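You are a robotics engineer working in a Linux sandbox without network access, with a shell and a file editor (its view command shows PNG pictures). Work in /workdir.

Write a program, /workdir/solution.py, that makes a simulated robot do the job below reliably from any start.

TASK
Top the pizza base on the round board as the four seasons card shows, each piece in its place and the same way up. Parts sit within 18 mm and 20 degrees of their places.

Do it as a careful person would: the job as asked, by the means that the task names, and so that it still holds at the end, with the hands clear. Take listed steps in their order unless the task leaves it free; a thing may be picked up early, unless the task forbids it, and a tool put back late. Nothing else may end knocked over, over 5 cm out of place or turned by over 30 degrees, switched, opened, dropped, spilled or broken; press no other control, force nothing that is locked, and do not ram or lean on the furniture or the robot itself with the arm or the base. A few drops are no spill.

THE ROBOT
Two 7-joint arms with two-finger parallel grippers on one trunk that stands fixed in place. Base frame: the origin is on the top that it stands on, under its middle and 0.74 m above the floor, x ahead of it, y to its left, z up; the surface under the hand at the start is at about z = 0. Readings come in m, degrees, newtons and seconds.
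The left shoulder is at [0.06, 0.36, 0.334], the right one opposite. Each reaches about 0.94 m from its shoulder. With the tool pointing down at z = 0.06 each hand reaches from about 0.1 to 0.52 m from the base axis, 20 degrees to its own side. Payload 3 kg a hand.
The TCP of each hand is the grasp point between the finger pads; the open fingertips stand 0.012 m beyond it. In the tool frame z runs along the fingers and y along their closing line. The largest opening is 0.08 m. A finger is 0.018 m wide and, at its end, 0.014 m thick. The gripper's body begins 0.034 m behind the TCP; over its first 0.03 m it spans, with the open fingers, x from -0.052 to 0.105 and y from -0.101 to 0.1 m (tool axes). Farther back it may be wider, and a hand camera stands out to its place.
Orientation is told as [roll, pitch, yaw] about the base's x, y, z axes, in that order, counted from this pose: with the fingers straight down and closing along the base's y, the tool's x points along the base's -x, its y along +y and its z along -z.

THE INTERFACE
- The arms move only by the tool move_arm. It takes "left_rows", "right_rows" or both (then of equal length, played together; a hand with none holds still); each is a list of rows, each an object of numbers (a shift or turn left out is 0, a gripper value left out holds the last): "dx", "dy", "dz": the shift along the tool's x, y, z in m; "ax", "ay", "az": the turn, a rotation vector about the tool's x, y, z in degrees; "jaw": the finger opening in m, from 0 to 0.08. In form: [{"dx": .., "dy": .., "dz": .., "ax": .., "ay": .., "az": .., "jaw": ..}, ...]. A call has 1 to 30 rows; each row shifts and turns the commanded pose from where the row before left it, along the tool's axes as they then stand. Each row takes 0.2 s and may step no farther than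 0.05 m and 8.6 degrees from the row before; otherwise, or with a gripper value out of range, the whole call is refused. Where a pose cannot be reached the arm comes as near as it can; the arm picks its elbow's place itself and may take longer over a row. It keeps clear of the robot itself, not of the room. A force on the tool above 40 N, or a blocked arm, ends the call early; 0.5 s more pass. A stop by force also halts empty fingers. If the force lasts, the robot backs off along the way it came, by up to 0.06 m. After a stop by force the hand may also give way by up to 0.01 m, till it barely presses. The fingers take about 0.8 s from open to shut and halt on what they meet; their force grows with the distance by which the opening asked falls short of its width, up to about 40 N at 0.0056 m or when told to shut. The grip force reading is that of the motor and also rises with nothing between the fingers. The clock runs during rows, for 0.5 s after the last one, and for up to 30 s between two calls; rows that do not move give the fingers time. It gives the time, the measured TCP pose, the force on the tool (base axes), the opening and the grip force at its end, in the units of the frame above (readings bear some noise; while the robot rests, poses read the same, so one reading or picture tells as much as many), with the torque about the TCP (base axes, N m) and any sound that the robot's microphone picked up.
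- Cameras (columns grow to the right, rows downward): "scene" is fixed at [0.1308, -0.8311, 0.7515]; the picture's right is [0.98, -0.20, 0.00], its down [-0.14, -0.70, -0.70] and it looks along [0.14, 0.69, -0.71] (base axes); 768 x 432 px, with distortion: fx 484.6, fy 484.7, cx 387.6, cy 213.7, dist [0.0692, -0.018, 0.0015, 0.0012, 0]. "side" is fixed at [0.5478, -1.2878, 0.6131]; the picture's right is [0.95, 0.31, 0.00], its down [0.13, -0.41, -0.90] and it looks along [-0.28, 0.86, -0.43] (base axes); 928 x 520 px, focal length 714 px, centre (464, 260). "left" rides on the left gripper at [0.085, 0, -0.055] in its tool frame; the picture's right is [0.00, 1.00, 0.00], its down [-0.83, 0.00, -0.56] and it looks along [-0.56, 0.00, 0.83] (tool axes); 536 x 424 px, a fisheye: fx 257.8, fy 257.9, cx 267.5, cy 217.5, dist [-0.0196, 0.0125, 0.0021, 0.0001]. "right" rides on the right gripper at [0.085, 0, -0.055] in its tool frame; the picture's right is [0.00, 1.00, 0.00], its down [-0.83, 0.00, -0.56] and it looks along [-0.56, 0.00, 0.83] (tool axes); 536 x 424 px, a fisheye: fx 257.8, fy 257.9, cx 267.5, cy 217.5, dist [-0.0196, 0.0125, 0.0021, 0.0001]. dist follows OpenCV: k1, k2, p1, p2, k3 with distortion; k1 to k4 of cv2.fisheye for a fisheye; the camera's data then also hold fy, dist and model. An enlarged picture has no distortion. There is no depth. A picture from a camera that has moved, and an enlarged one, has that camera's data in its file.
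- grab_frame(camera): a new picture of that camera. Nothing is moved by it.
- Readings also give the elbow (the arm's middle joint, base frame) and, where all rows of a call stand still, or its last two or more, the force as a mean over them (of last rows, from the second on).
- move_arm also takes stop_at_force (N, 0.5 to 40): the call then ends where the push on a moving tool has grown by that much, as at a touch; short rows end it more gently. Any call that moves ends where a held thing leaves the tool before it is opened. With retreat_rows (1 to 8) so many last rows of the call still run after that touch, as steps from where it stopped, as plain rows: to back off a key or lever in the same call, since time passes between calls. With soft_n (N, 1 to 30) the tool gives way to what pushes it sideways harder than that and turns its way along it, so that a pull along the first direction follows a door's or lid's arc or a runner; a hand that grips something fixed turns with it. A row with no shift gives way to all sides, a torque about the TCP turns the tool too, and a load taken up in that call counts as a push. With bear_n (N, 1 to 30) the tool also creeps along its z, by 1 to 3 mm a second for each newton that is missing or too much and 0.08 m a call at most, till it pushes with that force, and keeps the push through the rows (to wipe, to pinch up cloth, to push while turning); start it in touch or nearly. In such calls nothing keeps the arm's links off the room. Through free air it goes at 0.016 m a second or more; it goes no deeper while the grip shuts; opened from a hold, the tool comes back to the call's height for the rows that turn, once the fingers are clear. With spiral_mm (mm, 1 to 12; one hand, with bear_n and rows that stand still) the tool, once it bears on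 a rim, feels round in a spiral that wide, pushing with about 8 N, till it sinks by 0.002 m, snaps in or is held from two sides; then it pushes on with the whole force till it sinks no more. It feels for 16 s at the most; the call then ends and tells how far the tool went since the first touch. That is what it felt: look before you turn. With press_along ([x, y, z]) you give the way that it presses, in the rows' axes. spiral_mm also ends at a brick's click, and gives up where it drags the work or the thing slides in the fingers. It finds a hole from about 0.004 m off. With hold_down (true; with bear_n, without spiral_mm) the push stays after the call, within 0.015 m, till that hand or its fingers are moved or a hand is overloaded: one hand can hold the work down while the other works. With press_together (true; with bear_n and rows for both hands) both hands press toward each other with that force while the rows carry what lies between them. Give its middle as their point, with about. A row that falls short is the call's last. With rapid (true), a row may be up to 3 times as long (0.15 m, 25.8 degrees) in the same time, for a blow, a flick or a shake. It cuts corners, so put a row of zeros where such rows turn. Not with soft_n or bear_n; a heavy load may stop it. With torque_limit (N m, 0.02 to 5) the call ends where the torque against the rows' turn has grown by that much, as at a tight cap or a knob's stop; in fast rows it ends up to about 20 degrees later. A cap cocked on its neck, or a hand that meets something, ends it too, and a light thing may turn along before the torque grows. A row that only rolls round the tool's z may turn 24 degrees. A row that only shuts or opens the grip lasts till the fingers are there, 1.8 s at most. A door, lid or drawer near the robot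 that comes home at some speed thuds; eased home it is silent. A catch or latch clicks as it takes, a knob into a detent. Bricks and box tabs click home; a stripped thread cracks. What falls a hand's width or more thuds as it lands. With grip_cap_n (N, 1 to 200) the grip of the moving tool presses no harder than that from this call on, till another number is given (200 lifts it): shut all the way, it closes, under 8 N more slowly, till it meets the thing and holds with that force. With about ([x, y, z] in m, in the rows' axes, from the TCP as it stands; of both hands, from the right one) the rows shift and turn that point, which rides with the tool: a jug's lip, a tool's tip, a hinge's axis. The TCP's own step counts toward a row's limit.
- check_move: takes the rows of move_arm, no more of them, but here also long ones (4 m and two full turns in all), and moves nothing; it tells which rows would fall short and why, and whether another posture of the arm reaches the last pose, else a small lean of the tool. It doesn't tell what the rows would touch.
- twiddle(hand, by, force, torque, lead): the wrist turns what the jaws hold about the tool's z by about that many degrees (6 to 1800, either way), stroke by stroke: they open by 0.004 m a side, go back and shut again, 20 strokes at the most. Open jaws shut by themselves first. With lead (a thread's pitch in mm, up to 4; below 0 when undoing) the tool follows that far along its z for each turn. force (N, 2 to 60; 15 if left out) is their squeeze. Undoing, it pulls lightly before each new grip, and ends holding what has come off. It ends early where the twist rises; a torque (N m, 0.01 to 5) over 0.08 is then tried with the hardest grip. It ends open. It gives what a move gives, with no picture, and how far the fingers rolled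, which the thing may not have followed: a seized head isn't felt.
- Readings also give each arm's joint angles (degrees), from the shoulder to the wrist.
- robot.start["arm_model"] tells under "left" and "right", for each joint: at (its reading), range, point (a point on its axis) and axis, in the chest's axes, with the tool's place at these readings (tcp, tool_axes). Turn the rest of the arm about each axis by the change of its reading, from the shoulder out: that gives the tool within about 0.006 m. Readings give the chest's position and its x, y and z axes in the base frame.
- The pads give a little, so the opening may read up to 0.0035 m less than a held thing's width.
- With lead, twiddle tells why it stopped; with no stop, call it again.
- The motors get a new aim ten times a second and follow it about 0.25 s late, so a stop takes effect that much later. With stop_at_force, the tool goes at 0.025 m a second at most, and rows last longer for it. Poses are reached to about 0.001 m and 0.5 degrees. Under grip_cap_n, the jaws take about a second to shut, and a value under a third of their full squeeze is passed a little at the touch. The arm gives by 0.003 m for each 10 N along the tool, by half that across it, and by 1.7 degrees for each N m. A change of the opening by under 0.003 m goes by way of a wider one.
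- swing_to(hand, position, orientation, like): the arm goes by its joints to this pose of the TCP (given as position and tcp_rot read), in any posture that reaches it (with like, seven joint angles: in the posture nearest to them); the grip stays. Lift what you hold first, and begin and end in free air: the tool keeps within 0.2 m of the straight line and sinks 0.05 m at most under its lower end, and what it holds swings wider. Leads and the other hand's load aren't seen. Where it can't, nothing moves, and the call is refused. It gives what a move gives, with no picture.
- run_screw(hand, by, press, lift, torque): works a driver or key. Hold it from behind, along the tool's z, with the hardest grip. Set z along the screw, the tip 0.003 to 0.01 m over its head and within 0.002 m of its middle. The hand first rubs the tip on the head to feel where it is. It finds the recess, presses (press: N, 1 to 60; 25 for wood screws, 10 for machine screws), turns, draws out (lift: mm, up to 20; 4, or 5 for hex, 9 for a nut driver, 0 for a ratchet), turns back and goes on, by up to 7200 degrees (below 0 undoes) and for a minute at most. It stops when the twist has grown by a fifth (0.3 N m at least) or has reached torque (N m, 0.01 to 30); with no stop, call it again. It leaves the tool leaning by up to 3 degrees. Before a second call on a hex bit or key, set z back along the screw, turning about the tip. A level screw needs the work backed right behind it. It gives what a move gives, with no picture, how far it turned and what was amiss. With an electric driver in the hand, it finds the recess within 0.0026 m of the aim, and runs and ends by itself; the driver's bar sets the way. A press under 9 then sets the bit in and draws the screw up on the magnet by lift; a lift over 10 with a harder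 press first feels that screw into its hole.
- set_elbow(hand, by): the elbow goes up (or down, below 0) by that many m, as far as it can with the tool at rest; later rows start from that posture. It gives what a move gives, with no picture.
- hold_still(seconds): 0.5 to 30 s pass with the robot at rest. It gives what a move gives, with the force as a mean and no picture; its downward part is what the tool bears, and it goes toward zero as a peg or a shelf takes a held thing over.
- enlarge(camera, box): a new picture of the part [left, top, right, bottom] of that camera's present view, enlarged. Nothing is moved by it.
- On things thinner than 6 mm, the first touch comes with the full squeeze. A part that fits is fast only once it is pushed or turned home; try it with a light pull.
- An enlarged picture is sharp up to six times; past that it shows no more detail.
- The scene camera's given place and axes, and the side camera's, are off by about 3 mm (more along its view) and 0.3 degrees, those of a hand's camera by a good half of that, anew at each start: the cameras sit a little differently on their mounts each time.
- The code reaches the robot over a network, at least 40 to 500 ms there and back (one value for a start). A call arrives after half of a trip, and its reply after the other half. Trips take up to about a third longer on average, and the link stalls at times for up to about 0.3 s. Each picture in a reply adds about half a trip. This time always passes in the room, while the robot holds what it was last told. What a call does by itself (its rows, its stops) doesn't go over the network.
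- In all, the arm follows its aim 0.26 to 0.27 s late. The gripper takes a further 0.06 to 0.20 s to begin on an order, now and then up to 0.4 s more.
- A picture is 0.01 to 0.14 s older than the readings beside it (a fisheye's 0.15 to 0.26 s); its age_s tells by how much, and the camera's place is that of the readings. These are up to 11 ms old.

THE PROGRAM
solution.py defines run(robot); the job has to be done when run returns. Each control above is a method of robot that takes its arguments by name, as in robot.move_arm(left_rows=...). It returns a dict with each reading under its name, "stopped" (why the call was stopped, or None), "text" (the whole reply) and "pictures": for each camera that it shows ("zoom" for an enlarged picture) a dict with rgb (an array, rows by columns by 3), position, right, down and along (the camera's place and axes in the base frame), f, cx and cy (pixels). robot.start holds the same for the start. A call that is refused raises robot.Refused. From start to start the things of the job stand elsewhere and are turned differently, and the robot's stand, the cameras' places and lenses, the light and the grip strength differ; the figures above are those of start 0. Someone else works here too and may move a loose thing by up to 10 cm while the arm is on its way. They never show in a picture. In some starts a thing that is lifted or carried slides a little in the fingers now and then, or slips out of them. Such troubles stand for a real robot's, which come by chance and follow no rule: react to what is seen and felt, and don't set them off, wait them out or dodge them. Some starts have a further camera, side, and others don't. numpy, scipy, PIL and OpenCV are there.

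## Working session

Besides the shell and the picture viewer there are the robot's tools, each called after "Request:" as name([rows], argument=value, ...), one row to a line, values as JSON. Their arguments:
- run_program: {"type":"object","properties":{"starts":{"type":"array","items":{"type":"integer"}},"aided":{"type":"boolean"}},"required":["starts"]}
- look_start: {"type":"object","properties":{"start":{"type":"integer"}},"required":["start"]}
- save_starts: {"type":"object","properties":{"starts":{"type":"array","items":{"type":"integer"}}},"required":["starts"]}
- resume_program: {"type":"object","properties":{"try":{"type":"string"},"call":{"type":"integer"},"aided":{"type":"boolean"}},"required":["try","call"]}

Start 0 reads:
t: 0.0
left_position: [0.5506, -0.1007, 0.2747]
left_tcp_rot: [0.0, 0.0, 0.1]
left_contact_force: [-0.5, -0.1, 0.1]
left_moment: [0.0, -0.01, -0.01]
left_finger_gap: 0.0804
left_grip_force: 0.0
left_joint angles: [7.8, 31.7, 43.6, 92.2, -23.5, 65.6, 57.0]
left_elbow: [0.266, 0.2731, 0.5715]
right_position: [0.4314, -0.4548, 0.3489]
right_tcp_rot: [0.0, 0.0, 0.0]
right_contact_force: [-0.2, -0.8, -0.8]
right_moment: [0.0, -0.01, -0.01]
right_finger_gap: 0.08
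right_grip_force: 0.1
right_joint angles: [-14.2, -29.9, -0.1, 145.8, -0.1, 64.2, -14.3]
right_elbow: [-0.0263, -0.3376, 0.6492]
chest position: [0.0001, 0.0001, 0.334]
chest axes: [[1.0, 0.0004, 0.0], [-0.0004, 1.0, 0.0], [0.0, 0.0, 1.0]]
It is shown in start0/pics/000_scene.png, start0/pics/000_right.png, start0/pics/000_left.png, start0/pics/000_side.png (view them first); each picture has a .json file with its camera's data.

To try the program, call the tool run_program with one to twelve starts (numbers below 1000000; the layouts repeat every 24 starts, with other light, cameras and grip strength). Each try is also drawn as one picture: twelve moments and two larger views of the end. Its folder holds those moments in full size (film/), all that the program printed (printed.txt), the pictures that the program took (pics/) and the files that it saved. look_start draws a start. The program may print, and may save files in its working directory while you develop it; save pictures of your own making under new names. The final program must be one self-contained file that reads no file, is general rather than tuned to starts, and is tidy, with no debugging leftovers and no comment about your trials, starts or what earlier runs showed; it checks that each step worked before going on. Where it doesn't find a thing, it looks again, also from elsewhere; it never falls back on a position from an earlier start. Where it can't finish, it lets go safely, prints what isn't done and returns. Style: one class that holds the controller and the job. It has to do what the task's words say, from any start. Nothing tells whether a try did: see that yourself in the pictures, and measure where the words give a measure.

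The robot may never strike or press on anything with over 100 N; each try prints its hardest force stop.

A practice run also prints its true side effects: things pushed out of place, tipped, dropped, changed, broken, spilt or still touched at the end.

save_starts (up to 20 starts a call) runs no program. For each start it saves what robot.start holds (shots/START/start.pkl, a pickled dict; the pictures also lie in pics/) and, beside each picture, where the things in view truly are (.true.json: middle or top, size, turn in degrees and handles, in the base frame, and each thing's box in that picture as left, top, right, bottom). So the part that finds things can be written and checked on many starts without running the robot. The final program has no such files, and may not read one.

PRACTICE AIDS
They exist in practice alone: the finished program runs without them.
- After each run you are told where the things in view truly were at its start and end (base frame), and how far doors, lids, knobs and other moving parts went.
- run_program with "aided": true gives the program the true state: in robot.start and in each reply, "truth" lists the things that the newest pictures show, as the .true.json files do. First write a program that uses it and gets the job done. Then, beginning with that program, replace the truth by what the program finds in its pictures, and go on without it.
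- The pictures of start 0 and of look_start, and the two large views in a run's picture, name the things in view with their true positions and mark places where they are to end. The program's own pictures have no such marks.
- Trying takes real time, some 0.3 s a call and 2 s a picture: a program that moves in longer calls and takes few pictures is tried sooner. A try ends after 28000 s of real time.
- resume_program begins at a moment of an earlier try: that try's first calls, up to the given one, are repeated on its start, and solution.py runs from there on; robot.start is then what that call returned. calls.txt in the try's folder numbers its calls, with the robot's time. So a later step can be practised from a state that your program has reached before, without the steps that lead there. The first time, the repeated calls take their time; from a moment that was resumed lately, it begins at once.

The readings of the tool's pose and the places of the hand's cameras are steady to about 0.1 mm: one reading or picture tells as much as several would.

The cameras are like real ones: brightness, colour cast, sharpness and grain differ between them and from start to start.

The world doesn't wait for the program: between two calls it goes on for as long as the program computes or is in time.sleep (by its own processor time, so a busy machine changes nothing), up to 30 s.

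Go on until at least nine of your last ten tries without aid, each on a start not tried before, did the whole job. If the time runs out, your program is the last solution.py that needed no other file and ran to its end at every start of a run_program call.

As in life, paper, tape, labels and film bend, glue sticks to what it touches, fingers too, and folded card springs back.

```bash
cd /workdir; ls -laR . | head -60; for f in start0/pics/*.json; do echo $f; cat $f; echo; done; nproc; free -g; python3 -c "import cv2, scipy, numpy; print(cv2.__version__, scipy.__version__, numpy.__version__)"; pip list 2>/dev/null
```

```text
.:
total 16
drwxr-xr-x  4 agent agent 4096 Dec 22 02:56 .
drwxr-xr-x 22 root  root  4096 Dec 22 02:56 ..
drwxr-xr-x  2 agent agent 4096 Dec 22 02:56 pics
drwxr-xr-x  3 agent agent 4096 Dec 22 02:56 start0

./pics:
total 8
drwxr-xr-x 2 agent agent 4096 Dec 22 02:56 .
drwxr-xr-x 4 agent agent 4096 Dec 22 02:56 ..

./start0:
total 12
drwxr-xr-x 3 agent agent 4096 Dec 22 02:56 .
drwxr-xr-x 4 agent agent 4096 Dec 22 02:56 ..
drwxr-xr-x 2 agent agent 4096 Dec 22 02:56 pics

./start0/pics:
total 1780
drwxr-xr-x 2 agent agent   4096 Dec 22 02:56 .
drwxr-xr-x 3 agent agent   4096 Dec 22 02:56 ..
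-rw-r--r-- 1 agent agent    270 Jan  1  1970 000_left.json
-rw-r--r-- 1 agent agent 315159 Jan  1  1970 000_left.png
-rw-r--r-- 1 agent agent    271 Jan  1  1970 000_right.json
-rw-r--r-- 1 agent agent 316921 Jan  1  1970 000_right.png
-rw-r--r-- 1 agent agent    275 Jan  1  1970 000_scene.json
-rw-r--r-- 1 agent agent 467843 Jan  1  1970 000_scene.png
-rw-r--r-- 1 agent agent    198 Jan  1  1970 000_side.json
-rw-r--r-- 1 agent agent 688210 Jan  1  1970 000_side.png
start0/pics/000_left.json
{"position": [0.4658, -0.1015, 0.3294], "right": [0.0002, 1.0, -0.0013], "down": [0.8265, 0.0006, 0.563], "along": [0.563, -0.0011, -0.8265], "f": 257.8, "cx": 267.5, "cy": 217.5, "fy": 257.9, "dist": [-0.0196, 0.0125, 0.0021, 0.0001], "model": "fisheye", "age_s": 0.18}
start0/pics/000_right.json
{"position": [0.346, -0.4549, 0.4034], "right": [0.0001, 1.0, -0.0012], "down": [0.8266, 0.0005, 0.5627], "along": [0.5627, -0.001, -0.8266], "f": 257.8, "cx": 267.5, "cy": 217.5, "fy": 257.9, "dist": [-0.0196, 0.0125, 0.0021, 0.0001], "model": "fisheye", "age_s": 0.247}
start0/pics/000_scene.json
{"position": [0.1308, -0.8311, 0.7515], "right": [0.9805, -0.1966, 0.0], "down": [-0.1402, -0.6991, -0.7012], "along": [0.1378, 0.6875, -0.713], "f": 484.6, "cx": 387.6, "cy": 213.7, "fy": 484.7, "dist": [0.0692, -0.018, 0.0015, 0.0012, 0], "model": "radial", "age_s": 0.111}
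start0/pics/000_side.json
{"position": [0.5478, -1.2878, 0.6131], "right": [0.9503, 0.3113, 0.0], "down": [0.1349, -0.4118, -0.9012], "along": [-0.2805, 0.8564, -0.4334], "f": 714.3, "cx": 464.0, "cy": 260.0, "age_s": 0.093}
2
               total        used        free      shared  buff/cache   available
Mem:               3           0           3           0           0           3
Swap:              0           0           0
4.12.0 1.16.1 2.3.5
```

View /workdir/start0/pics/000_scene.png

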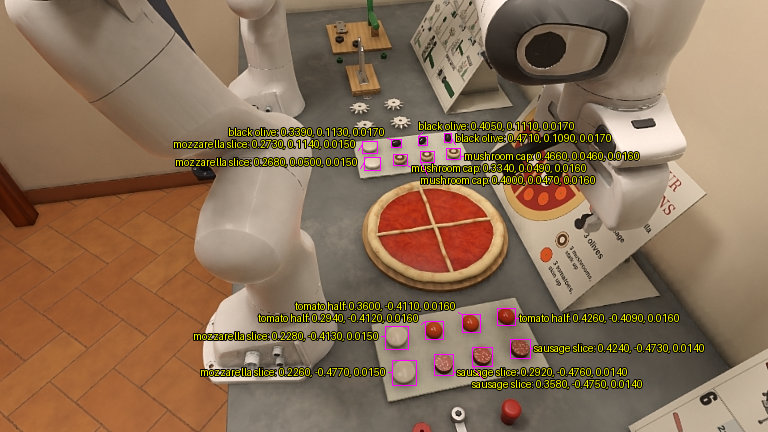

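View /workdir/start0/pics/000_right.png

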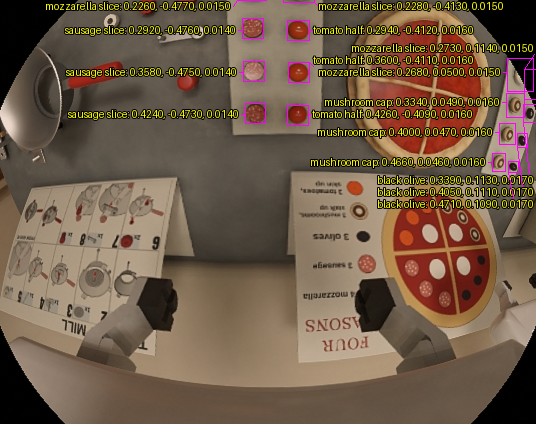

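View /workdir/start0/pics/000_left.png

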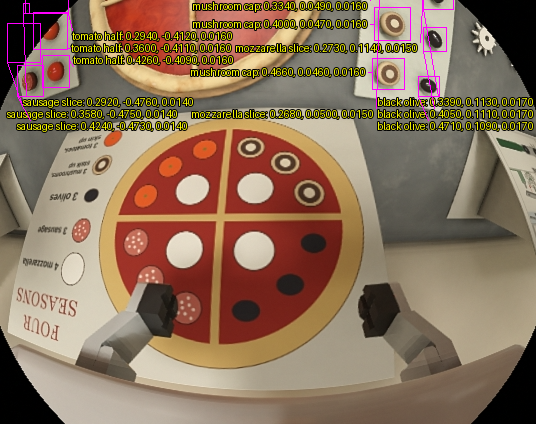

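View /workdir/start0/pics/000_side.png

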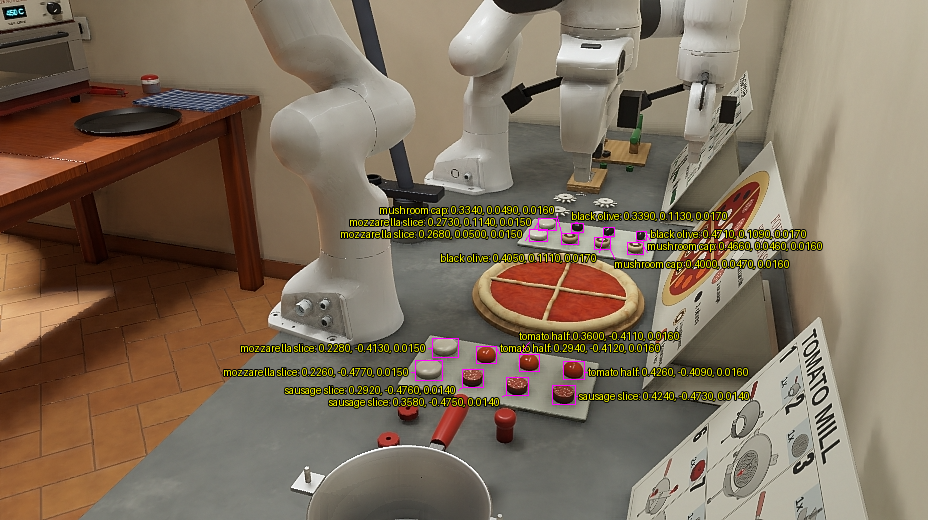

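Request:
save_starts(starts=[0,1,2,3,4,5,6,7,8,9,10,11])

```text
shots/0: start.pkl, pics/000_scene.true.json, pics/000_right.true.json, pics/000_left.true.json, pics/000_side.true.json
shots/1: start.pkl, pics/000_scene.true.json, pics/000_right.true.json, pics/000_left.true.json, pics/000_side.true.json
shots/2: start.pkl, pics/000_scene.true.json, pics/000_right.true.json, pics/000_left.true.json, pics/000_side.true.json
shots/3: start.pkl, pics/000_scene.true.json, pics/000_right.true.json, pics/000_left.true.json, pics/000_side.true.json
shots/4: start.pkl, pics/000_scene.true.json, pics/000_right.true.json, pics/000_left.true.json, pics/000_side.true.json
shots/5: start.pkl, pics/000_scene.true.json, pics/000_right.true.json, pics/000_left.true.json, pics/000_side.true.json
shots/6: start.pkl, pics/000_scene.true.json, pics/000_right.true.json, pics/000_left.true.json, pics/000_side.true.json
shots/7: start.pkl, pics/000_scene.true.json, pics/000_right.true.json, pics/000_left.true.json, pics/000_side.true.json
shots/8: start.pkl, pics/000_scene.true.json, pics/000_right.true.json, pics/000_left.true.json, pics/000_side.true.json
shots/9: start.pkl, pics/000_scene.true.json, pics/000_right.true.json, pics/000_left.true.json, pics/000_side.true.json
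shots/10: start.pkl, pics/000_scene.true.json, pics/000_right.true.json, pics/000_left.true.json, pics/000_side.true.json
shots/11: start.pkl, pics/000_scene.true.json, pics/000_right.true.json, pics/000_left.true.json, pics/000_side.true.json
```

Request:
look_start(start=1)

```text
t: 0.0
left_position: [0.484, -0.0328, 0.3517]
left_tcp_rot: [0.0, 0.0, 0.0]
left_contact_force: [0.2, -0.2, -0.1]
left_moment: [-0.03, 0.02, 0.0]
left_finger_gap: 0.08
left_grip_force: 0.0
left_joint angles: [38.5, 4.4, 4.5, 110.1, -0.4, 65.5, 43.1]
left_elbow: [0.1371, 0.288, 0.645]
right_position: [0.464, -0.4872, 0.3033]
right_tcp_rot: [0.0, 0.0, 0.0]
right_contact_force: [-0.2, -0.9, -0.4]
right_moment: [0.03, -0.01, 0.0]
right_finger_gap: 0.0799
right_grip_force: 0.1
right_joint angles: [-17.8, -19.5, 0.3, 144.0, 0.1, 55.5, -17.6]
right_elbow: [0.0346, -0.3499, 0.6612]
chest position: [-0.0, -0.0002, 0.3339]
chest axes: [[1.0, 0.0004, 0.0], [-0.0004, 1.0, 0.0], [0.0, 0.0, 1.0]]
pictures: runs/002_start1/pics/000_scene.png, runs/002_start1/pics/000_right.png, runs/002_start1/pics/000_left.png, runs/002_start1/pics/000_side.png
```

```bash
cd /workdir; ls -R shots/0; cat shots/0/pics/000_scene.true.json; echo; python3 -c "
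import pickle
d=pickle.load(open('shots/0/start.pkl','rb'))
for k,v in d.items():
    if k=='pictures':
        for c,p in v.items():
            print(c,{a:(b if a!='rgb' else b.shape) for a,b in p.items()})
    else: print(k,repr(v))
"
```

```text
shots/0:
pics
start.pkl

shots/0/pics:
000_left.json
000_left.png
000_left.true.json
000_right.json
000_right.png
000_right.true.json
000_scene.json
000_scene.png
000_scene.true.json
000_side.json
000_side.png
000_side.true.json
{"time_s": 0.0, "things": [{"name": "mozzarella slice", "centre": [0.226, -0.477, 0.015], "size": [0.038, 0.036, 0.013], "yaw": -89.0, "tilt": 0, "foot_top_z": [0.008, 0.021], "box": [392, 360, 416, 385]}, {"name": "sausage slice", "centre": [0.292, -0.476, 0.014], "size": [0.03, 0.029, 0.012], "yaw": -52.0, "tilt": 0, "foot_top_z": [0.008, 0.02], "box": [434, 354, 453, 375]}, {"name": "sausage slice", "centre": [0.358, -0.475, 0.014], "size": [0.03, 0.029, 0.012], "yaw": -15.0, "tilt": 0, "foot_top_z": [0.008, 0.02], "box": [472, 347, 492, 366]}, {"name": "sausage slice", "centre": [0.424, -0.473, 0.014], "size": [0.03, 0.029, 0.012], "yaw": 22.0, "tilt": 0, "foot_top_z": [0.008, 0.02], "box": [510, 339, 530, 358]}, {"name": "mozzarella slice", "centre": [0.273, 0.114, 0.015], "size": [0.038, 0.036, 0.013], "yaw": -31.0, "tilt": 0, "foot_top_z": [0.008, 0.021], "box": [362, 141, 377, 153]}, {"name": "black olive", "centre": [0.339, 0.113, 0.017], "size": [0.025, 0.019, 0.018], "yaw": 6.0, "tilt": 0, "foot_top_z": [0.008, 0.026], "box": [391, 139, 401, 147]}, {"name": "black olive", "centre": [0.405, 0.111, 0.017], "size": [0.025, 0.019, 0.018], "yaw": 43.0, "tilt": 0, "foot_top_z": [0.008, 0.026], "box": [418, 136, 427, 145]}, {"name": "black olive", "centre": [0.471, 0.109, 0.017], "size": [0.025,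 0.019, 0.018], "yaw": 80.0, "tilt": 0, "foot_top_z": [0.008, 0.026], "box": [444, 133, 451, 142]}, {"name": "mozzarella slice", "centre": [0.268, 0.05, 0.015], "size": [0.038, 0.036, 0.013], "yaw": 29.0, "tilt": 0, "foot_top_z": [0.008, 0.021], "box": [364, 157, 380, 170]}, {"name": "mushroom cap", "centre": [0.334, 0.049, 0.016], "size": [0.032, 0.031, 0.016], "yaw": 66.0, "tilt": 0, "foot_top_z": [0.008, 0.024], "box": [393, 154, 407, 165]}, {"name": "mushroom cap", "centre": [0.4, 0.047, 0.016], "size": [0.032, 0.031, 0.016], "yaw": 103.0, "tilt": 0, "foot_top_z": [0.008, 0.024], "box": [420, 151, 434, 162]}, {"name": "mushroom cap", "centre": [0.466, 0.046, 0.016], "size": [0.032, 0.031, 0.016], "yaw": 140.0, "tilt": 0, "foot_top_z": [0.008, 0.024], "box": [446, 148, 460, 159]}, {"name": "mozzarella slice", "centre": [0.228, -0.413, 0.015], "size": [0.038, 0.036, 0.013], "yaw": 91.0, "tilt": 0, "foot_top_z": [0.008, 0.021], "box": [385, 326, 408, 349]}, {"name": "tomato half", "centre": [0.294, -0.412, 0.016], "size": [0.03, 0.029, 0.017], "yaw": 128.0, "tilt": 0, "foot_top_z": [0.008, 0.025], "box": [425, 321, 443, 339]}, {"name": "tomato half", "centre": [0.36, -0.411, 0.016], "size": [0.03, 0.029, 0.017], "yaw": 165.0, "tilt": 0, "foot_top_z": [0.008, 0.025], "box": [462, 314, 480, 332]}, {"name": "tomato half", "centre": [0.426, -0.409, 0.016], "size": [0.03, 0.029, 0.017], "yaw": -158.0, "tilt": 0, "foot_top_z": [0.008, 0.025], "box": [497, 308, 515, 325]}]}
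stopped None
text 't: 0.0\nleft_position: [0.5506, -0.1007, 0.2747]\nleft_tcp_rot: [0.0, 0.0, 0.1]\nleft_contact_force: [-0.5, -0.1, 0.1]\nleft_moment: [0.0, -0.01, -0.01]\nleft_finger_gap: 0.0804\nleft_grip_force: 0.0\nleft_joint angles: [7.8, 31.7, 43.6, 92.2, -23.5, 65.6, 57.0]\nleft_elbow: [0.266, 0.2731, 0.5715]\nright_position: [0.4314, -0.4548, 0.3489]\nright_tcp_rot: [0.0, 0.0, 0.0]\nright_contact_force: [-0.2, -0.8, -0.8]\nright_moment: [0.0, -0.01, -0.01]\nright_finger_gap: 0.08\nright_grip_force: 0.1\nright_joint angles: [-14.2, -29.9, -0.1, 145.8, -0.1, 64.2, -14.3]\nright_elbow: [-0.0263, -0.3376, 0.6492]\nchest position: [0.0001, 0.0001, 0.334]\nchest axes: [[1.0, 0.0004, 0.0], [-0.0004, 1.0, 0.0], [0.0, 0.0, 1.0]]'
t 0.0
left_position [0.5506, -0.1007, 0.2747]
left_tcp_rot [0.0, 0.0, 0.1]
left_contact_force [-0.5, -0.1, 0.1]
left_moment [0.0, -0.01, -0.01]
left_finger_gap 0.0804
left_grip_force 0.0
left_joint angles [7.8, 31.7, 43.6, 92.2, -23.5, 65.6, 57.0]
left_elbow [0.266, 0.2731, 0.5715]
right_position [0.4314, -0.4548, 0.3489]
right_tcp_rot [0.0, 0.0, 0.0]
right_contact_force [-0.2, -0.8, -0.8]
right_moment [0.0, -0.01, -0.01]
right_finger_gap 0.08
right_grip_force 0.1
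right_joint angles [-14.2, -29.9, -0.1, 145.8, -0.1, 64.2, -14.3]
right_elbow [-0.0263, -0.3376, 0.6492]
chest position [0.0001, 0.0001, 0.334]
chest axes [[1.0, 0.0004, 0.0], [-0.0004, 1.0, 0.0], [0.0, 0.0, 1.0]]
scene {'position': array([ 0.1308, -0.8311,  0.7515]), 'right': array([ 0.9805, -0.1966,  0.    ]), 'down': array([-0.1402, -0.6991, -0.7012]), 'along': array([ 0.1378,  0.6875, -0.713 ]), 'f': 484.6, 'cx': 387.6, 'cy': 213.7, 'fy': 484.7, 'dist': array([ 0.0692, -0.018 ,  0.0015,  0.0012,  0.    ]), 'model': 'radial', 'age_s': 0.111, 'rgb': (432, 768, 3)}
right {'position': array([ 0.346 , -0.4549,  0.4034]), 'right': array([ 1.0e-04,  1.0e+00, -1.2e-03]), 'down': array([8.266e-01, 5.000e-04, 5.627e-01]), 'along': array([ 0.5627, -0.001 , -0.8266]), 'f': 257.8, 'cx': 267.5, 'cy': 217.5, 'fy': 257.9, 'dist': array([-0.0196,  0.0125,  0.0021,  0.0001]), 'model': 'fisheye', 'age_s': 0.247, 'rgb': (424, 536, 3)}
left {'position': array([ 0.4658, -0.1015,  0.3294]), 'right': array([ 2.0e-04,  1.0e+00, -1.3e-03]), 'down': array([8.265e-01, 6.000e-04, 5.630e-01]), 'along': array([ 0.563 , -0.0011, -0.8265]), 'f': 257.8, 'cx': 267.5, 'cy': 217.5, 'fy': 257.9, 'dist': array([-0.0196,  0.0125,  0.0021,  0.0001]), 'model': 'fisheye', 'age_s': 0.18, 'rgb': (424, 536, 3)}
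side {'position': array([ 0.5478, -1.2878,  0.6131]), 'right': array([0.9503, 0.3113, 0.    ]), 'down': array([ 0.1349, -0.4118, -0.9012]), 'along': array([-0.2805,  0.8564, -0.4334]), 'f': 714.3, 'cx': 464.0, 'cy': 260.0, 'age_s': 0.093, 'rgb': (520, 928, 3)}
arm_model {'left': {'at': [7.75, 31.74, 43.63, 92.18, -23.5, 65.6, 56.99], 'range': [[-164.0, 164.0], [-99.0, 99.0], [-164.0, 164.0], [6.0, 174.0], [-164.0, 164.0], [-33.0, 179.0], [-209.0, 119.0]], 'point': [[0.06, 0.36, 0.0], [0.06, 0.36, 0.0], [0.2247, 0.3376, 0.2688], [0.2674, 0.2743, 0.2374], [0.5027, -0.0271, 0.1477], [0.5027, -0.0271, 0.1477], [0.5507, -0.1009, 0.0408]], 'axis': [[0.0, 0.0, -1.0], [0.1349, 0.9909, 0.0], [-0.5213, 0.071, -0.8504], [0.6791, 0.638, -0.363], [-0.4966, 0.7635, 0.4129], [0.8383, 0.5452, 0.0001], [-0.0003, 0.0002, 1.0]], 'slides': [False, False, False, False, False, False, False], 'tcp': [0.5507, -0.1009, -0.0592], 'tool_axes': [[-1.0, -0.0005, -0.0003], [-0.0005, 1.0, -0.0002], [0.0003, -0.0002, -1.0]]}, 'right': {'at': [-14.16, -29.94, -0.14, 145.76, -0.08, 64.18, -14.27], 'range': [[-164.0, 164.0], [-99.0, 99.0], [-164.0, 164.0], [6.0, 174.0], [-164.0, 164.0], [-33.0, 179.0], [-209.0, 119.0]], 'point': [[0.06, -0.36, 0.0], [0.06, -0.36, 0.0], [-0.0929, -0.3214, 0.2739], [-0.0237, -0.3391, 0.315], [0.3462, -0.4331, 0.222], [0.3462, -0.4331, 0.222], [0.4315, -0.4548, 0.115]], 'axis': [[0.0, 0.0, 1.0], [0.2446, 0.9696, 0.0], [-0.4839, 0.1221, 0.8665], [0.2467, 0.9691, 0.0012], [0.8725, -0.2216, -0.4356], [0.2461, 0.9692, -0.0001], [0.0, -0.0001, -1.0]], 'slides': [False, False, False, False, False, False, False], 'tcp': [0.4315, -0.4548, 0.015], 'tool_axes': [[-1.0, -0.0005, 0.0], [-0.0005, 1.0, -0.0001], [0.0, -0.0001, -1.0]]}}
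```

Request:
save_starts(starts=[12,13,14,15,16,17,18,19,20,21,22,23])

```text
shots/12: start.pkl, pics/000_scene.true.json, pics/000_right.true.json, pics/000_left.true.json, pics/000_side.true.json
shots/13: start.pkl, pics/000_scene.true.json, pics/000_right.true.json, pics/000_left.true.json, pics/000_side.true.json
shots/14: start.pkl, pics/000_scene.true.json, pics/000_right.true.json, pics/000_left.true.json, pics/000_side.true.json
shots/15: start.pkl, pics/000_scene.true.json, pics/000_right.true.json, pics/000_left.true.json, pics/000_side.true.json
shots/16: start.pkl, pics/000_scene.true.json, pics/000_right.true.json, pics/000_left.true.json, pics/000_side.true.json
shots/17: start.pkl, pics/000_scene.true.json, pics/000_right.true.json, pics/000_left.true.json, pics/000_side.true.json
shots/18: start.pkl, pics/000_scene.true.json, pics/000_right.true.json, pics/000_left.true.json, pics/000_side.true.json
shots/19: start.pkl, pics/000_scene.true.json, pics/000_right.true.json, pics/000_left.true.json, pics/000_side.true.json
shots/20: start.pkl, pics/000_scene.true.json, pics/000_right.true.json, pics/000_left.true.json, pics/000_side.true.json
shots/21: start.pkl, pics/000_scene.true.json, pics/000_right.true.json, pics/000_left.true.json, pics/000_side.true.json
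shots/22: start.pkl, pics/000_scene.true.json, pics/000_right.true.json, pics/000_left.true.json, pics/000_side.true.json
shots/23: start.pkl, pics/000_scene.true.json, pics/000_right.true.json, pics/000_left.true.json, pics/000_side.true.json
```

```bash
cd /workdir; mkdir -p tmp; cat > tmp/mont.py <<'E'
import pickle,cv2,numpy as np,sys
def mont(ims,cols):
    h=max(i.shape[0] for i in ims); w=max(i.shape[1] for i in ims)
    rows=(len(ims)+cols-1)//cols
    o=np.zeros((rows*h,cols*w,3),np.uint8)
    for k,i in enumerate(ims):
        o[k//cols*h:k//cols*h+i.shape[0],k%cols*w:k%cols*w+i.shape[1]]=i
    return o
if __name__=='__main__':
  for cam in ['scene','left','right']:
    for g in range(2):
        ims=[]
        for s in range(g*12,g*12+12):
            d=pickle.load(open(f'shots/{s}/start.pkl','rb'))
            im=d['pictures'][cam]['rgb'][...,::-1].copy()
            cv2.putText(im,str(s),(10,30),0,1,(0,255,0),2)
            ims.append(im)
            if cam=='scene': print(s,list(d['pictures']),d['left_position'],d['right_position'],d['left_tcp_rot'],d['right_tcp_rot'],d['pictures']['scene']['position'],d['chest position'], im.shape, d['pictures']['left']['rgb'].shape,d['pictures']['left']['f'])
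        cv2.imwrite(f'tmp/m_{cam}{g}.png',mont(ims,3 if cam=='scene' else 4))
E
python3 tmp/mont.py
```

```text
0 ['scene', 'right', 'left', 'side'] [0.5506, -0.1007, 0.2747] [0.4314, -0.4548, 0.3489] [0.0, 0.0, 0.1] [0.0, 0.0, 0.0] [ 0.1308 -0.8311  0.7515] [0.0001, 0.0001, 0.334] (432, 768, 3) (424, 536, 3) 257.8
1 ['scene', 'right', 'left', 'side'] [0.484, -0.0328, 0.3517] [0.464, -0.4872, 0.3033] [0.0, 0.0, 0.0] [0.0, 0.0, 0.0] [ 0.0447 -0.843   0.7195] [-0.0, -0.0002, 0.3339] (432, 768, 3) (424, 536, 3) 257.8
2 ['scene', 'right', 'left', 'side'] [0.525, -0.0605, 0.3529] [0.3518, -0.5325, 0.3425] [0.0, 0.0, 0.0] [0.0, 0.0, 0.0] [-0.1937  0.2681  0.7494] [-0.0, 0.0, 0.3339] (432, 768, 3) (424, 536, 3) 257.8
3 ['scene', 'right', 'left', 'side'] [0.5569, -0.0498, 0.3012] [0.4446, -0.5037, 0.3114] [0.0, 0.0, 0.0] [0.0, 0.0, 0.0] [ 0.1507 -0.7706  0.813 ] [0.0, 0.0001, 0.334] (432, 768, 3) (424, 536, 3) 257.8
4 ['scene', 'right', 'left', 'side'] [0.5562, -0.0754, 0.3527] [0.3576, -0.4152, 0.2752] [0.0, 0.0, 0.0] [0.0, 0.0, 0.0] [0.3983 0.5064 0.6887] [0.0001, -0.0001, 0.3341] (432, 768, 3) (424, 536, 3) 257.8
5 ['scene', 'right', 'left', 'side'] [0.6338, -0.0303, 0.3336] [0.3924, -0.5227, 0.3357] [0.0, 0.0, 0.0] [0.0, 0.0, 0.0] [-0.0594  0.2198  0.8543] [-0.0, 0.0, 0.3339] (432, 768, 3) (424, 536, 3) 257.8
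6 ['scene', 'right', 'left', 'side'] [0.5501, -0.1039, 0.3542] [0.3601, -0.4465, 0.2765] [0.0, 0.0, 0.0] [0.0, 0.0, 0.0] [ 0.6241 -0.823   0.6415] [-0.0, 0.0001, 0.3339] (432, 768, 3) (424, 536, 3) 257.8
7 ['scene', 'right', 'left', 'side'] [0.5332, -0.0325, 0.3326] [0.3253, -0.4814, 0.2993] [0.0, -0.1, 0.0] [0.0, 0.0, 0.1] [-0.1137  0.3175  0.7579] [0.0001, 0.0, 0.334] (432, 768, 3) (424, 536, 3) 257.8
8 ['scene', 'right', 'left', 'side'] [0.4774, -0.0868, 0.3585] [0.4226, -0.4384, 0.2835] [0.0, 0.0, 0.0] [0.0, 0.0, 0.0] [0.4275 0.5116 0.6811] [0.0002, -0.0001, 0.3339] (432, 768, 3) (424, 536, 3) 257.8
9 ['scene', 'right', 'left', 'side'] [0.5275, -0.0619, 0.3035] [0.3296, -0.4972, 0.3126] [0.0, 0.0, 0.1] [0.0, 0.0, 0.0] [-0.1137  0.3259  0.7714] [-0.0, 0.0, 0.334] (432, 768, 3) (424, 536, 3) 257.8
10 ['scene', 'right', 'left', 'side'] [0.5542, -0.0796, 0.3419] [0.4328, -0.457, 0.358] [0.0, 0.0, 0.0] [0.0, 0.0, 0.0] [-0.079   0.3409  0.7929] [-0.0001, 0.0001, 0.3339] (432, 768, 3) (424, 536, 3) 257.8
11 ['scene', 'right', 'left', 'side'] [0.5563, -0.018, 0.2691] [0.4616, -0.4882, 0.3195] [0.0, 0.0, 0.0] [0.0, 0.0, 0.0] [ 0.0725 -0.8451  0.7149] [-0.0001, 0.0, 0.3339] (432, 768, 3) (424, 536, 3) 257.8
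12 ['scene', 'right', 'left', 'side'] [0.6057, -0.101, 0.2987] [0.4147, -0.5285, 0.2716] [0.0, -0.1, 0.0] [0.0, 0.0, 0.1] [ 0.0545 -0.8953  0.6205] [-0.0001, -0.0002, 0.334] (432, 768, 3) (424, 536, 3) 257.8
13 ['scene', 'right', 'left', 'side'] [0.5548, -0.0752, 0.3152] [0.4444, -0.5069, 0.3354] [0.0, 0.0, 0.0] [0.0, 0.0, 0.0] [ 0.0236 -0.6833  0.8252] [-0.0003, -0.0, 0.334] (432, 768, 3) (424, 536, 3) 257.8
14 ['scene', 'right', 'left', 'side'] [0.5364, -0.1042, 0.2538] [0.4199, -0.5338, 0.3583] [0.0, 0.0, 0.1] [0.0, 0.0, 0.0] [-0.2044  0.237   0.7537] [0.0, -0.0, 0.3341] (432, 768, 3) (424, 536, 3) 257.8
15 ['scene', 'right', 'left', 'side'] [0.5501, -0.1035, 0.33] [0.3798, -0.4214, 0.3375] [0.0, 0.0, 0.0] [0.0, 0.0, 0.0] [-0.0733 -1.1831  0.7651] [-0.0, 0.0, 0.334] (432, 768, 3) (424, 536, 3) 257.8
16 ['scene', 'right', 'left', 'side'] [0.6202, -0.0269, 0.3022] [0.4041, -0.4839, 0.3152] [0.0, 0.0, 0.0] [0.0, 0.0, 0.1] [ 0.0541 -0.8543  0.6849] [-0.0001, -0.0, 0.3342] (432, 768, 3) (424, 536, 3) 257.8
17 ['scene', 'right', 'left', 'side'] [0.552, -0.0348, 0.2744] [0.323, -0.4922, 0.3042] [0.0, 0.0, 0.0] [0.0, 0.0, 0.0] [-0.0413  0.2421  0.8647] [-0.0001, -0.0001, 0.3339] (432, 768, 3) (424, 536, 3) 257.8
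18 ['scene', 'right', 'left', 'side'] [0.5688, -0.0517, 0.3581] [0.4411, -0.5175, 0.3192] [0.0, 0.0, 0.1] [0.0, 0.0, 0.0] [-0.1177  0.3055  0.7837] [-0.0, 0.0001, 0.334] (432, 768, 3) (424, 536, 3) 257.8
19 ['scene', 'right', 'left', 'side'] [0.5672, -0.0171, 0.3576] [0.3557, -0.4883, 0.3042] [0.0, 0.0, 0.0] [0.0, 0.0, 0.0] [ 0.565  -0.8083  0.6852] [0.0, -0.0001, 0.3341] (432, 768, 3) (424, 536, 3) 257.8
20 ['scene', 'right', 'left', 'side'] [0.6426, -0.062, 0.2519] [0.4572, -0.4924, 0.3029] [0.0, 0.0, 0.0] [0.0, 0.0, 0.0] [ 0.1503 -0.7177  0.8808] [0.0, 0.0001, 0.334] (432, 768, 3) (424, 536, 3) 257.8
21 ['scene', 'right', 'left', 'side'] [0.5544, -0.0769, 0.2795] [0.4533, -0.4958, 0.3033] [0.0, 0.0, 0.0] [0.0, 0.0, 0.0] [-0.0886  0.3127  0.7855] [-0.0002, 0.0001, 0.334] (432, 768, 3) (424, 536, 3) 257.8
22 ['scene', 'right', 'left', 'side'] [0.5514, -0.0692, 0.3278] [0.3934, -0.5447, 0.2542] [0.0, 0.0, 0.0] [0.0, 0.0, 0.0] [-0.1249  0.3361  0.7099] [-0.0001, 0.0, 0.3338] (432, 768, 3) (424, 536, 3) 257.8
23 ['scene', 'right', 'left', 'side'] [0.555, -0.0711, 0.2978] [0.412, -0.553, 0.3579] [0.0, 0.0, 0.0] [0.0, 0.0, 0.0] [-0.1282  0.3093  0.7123] [-0.0, 0.0001, 0.3341] (432, 768, 3) (424, 536, 3) 257.8
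```

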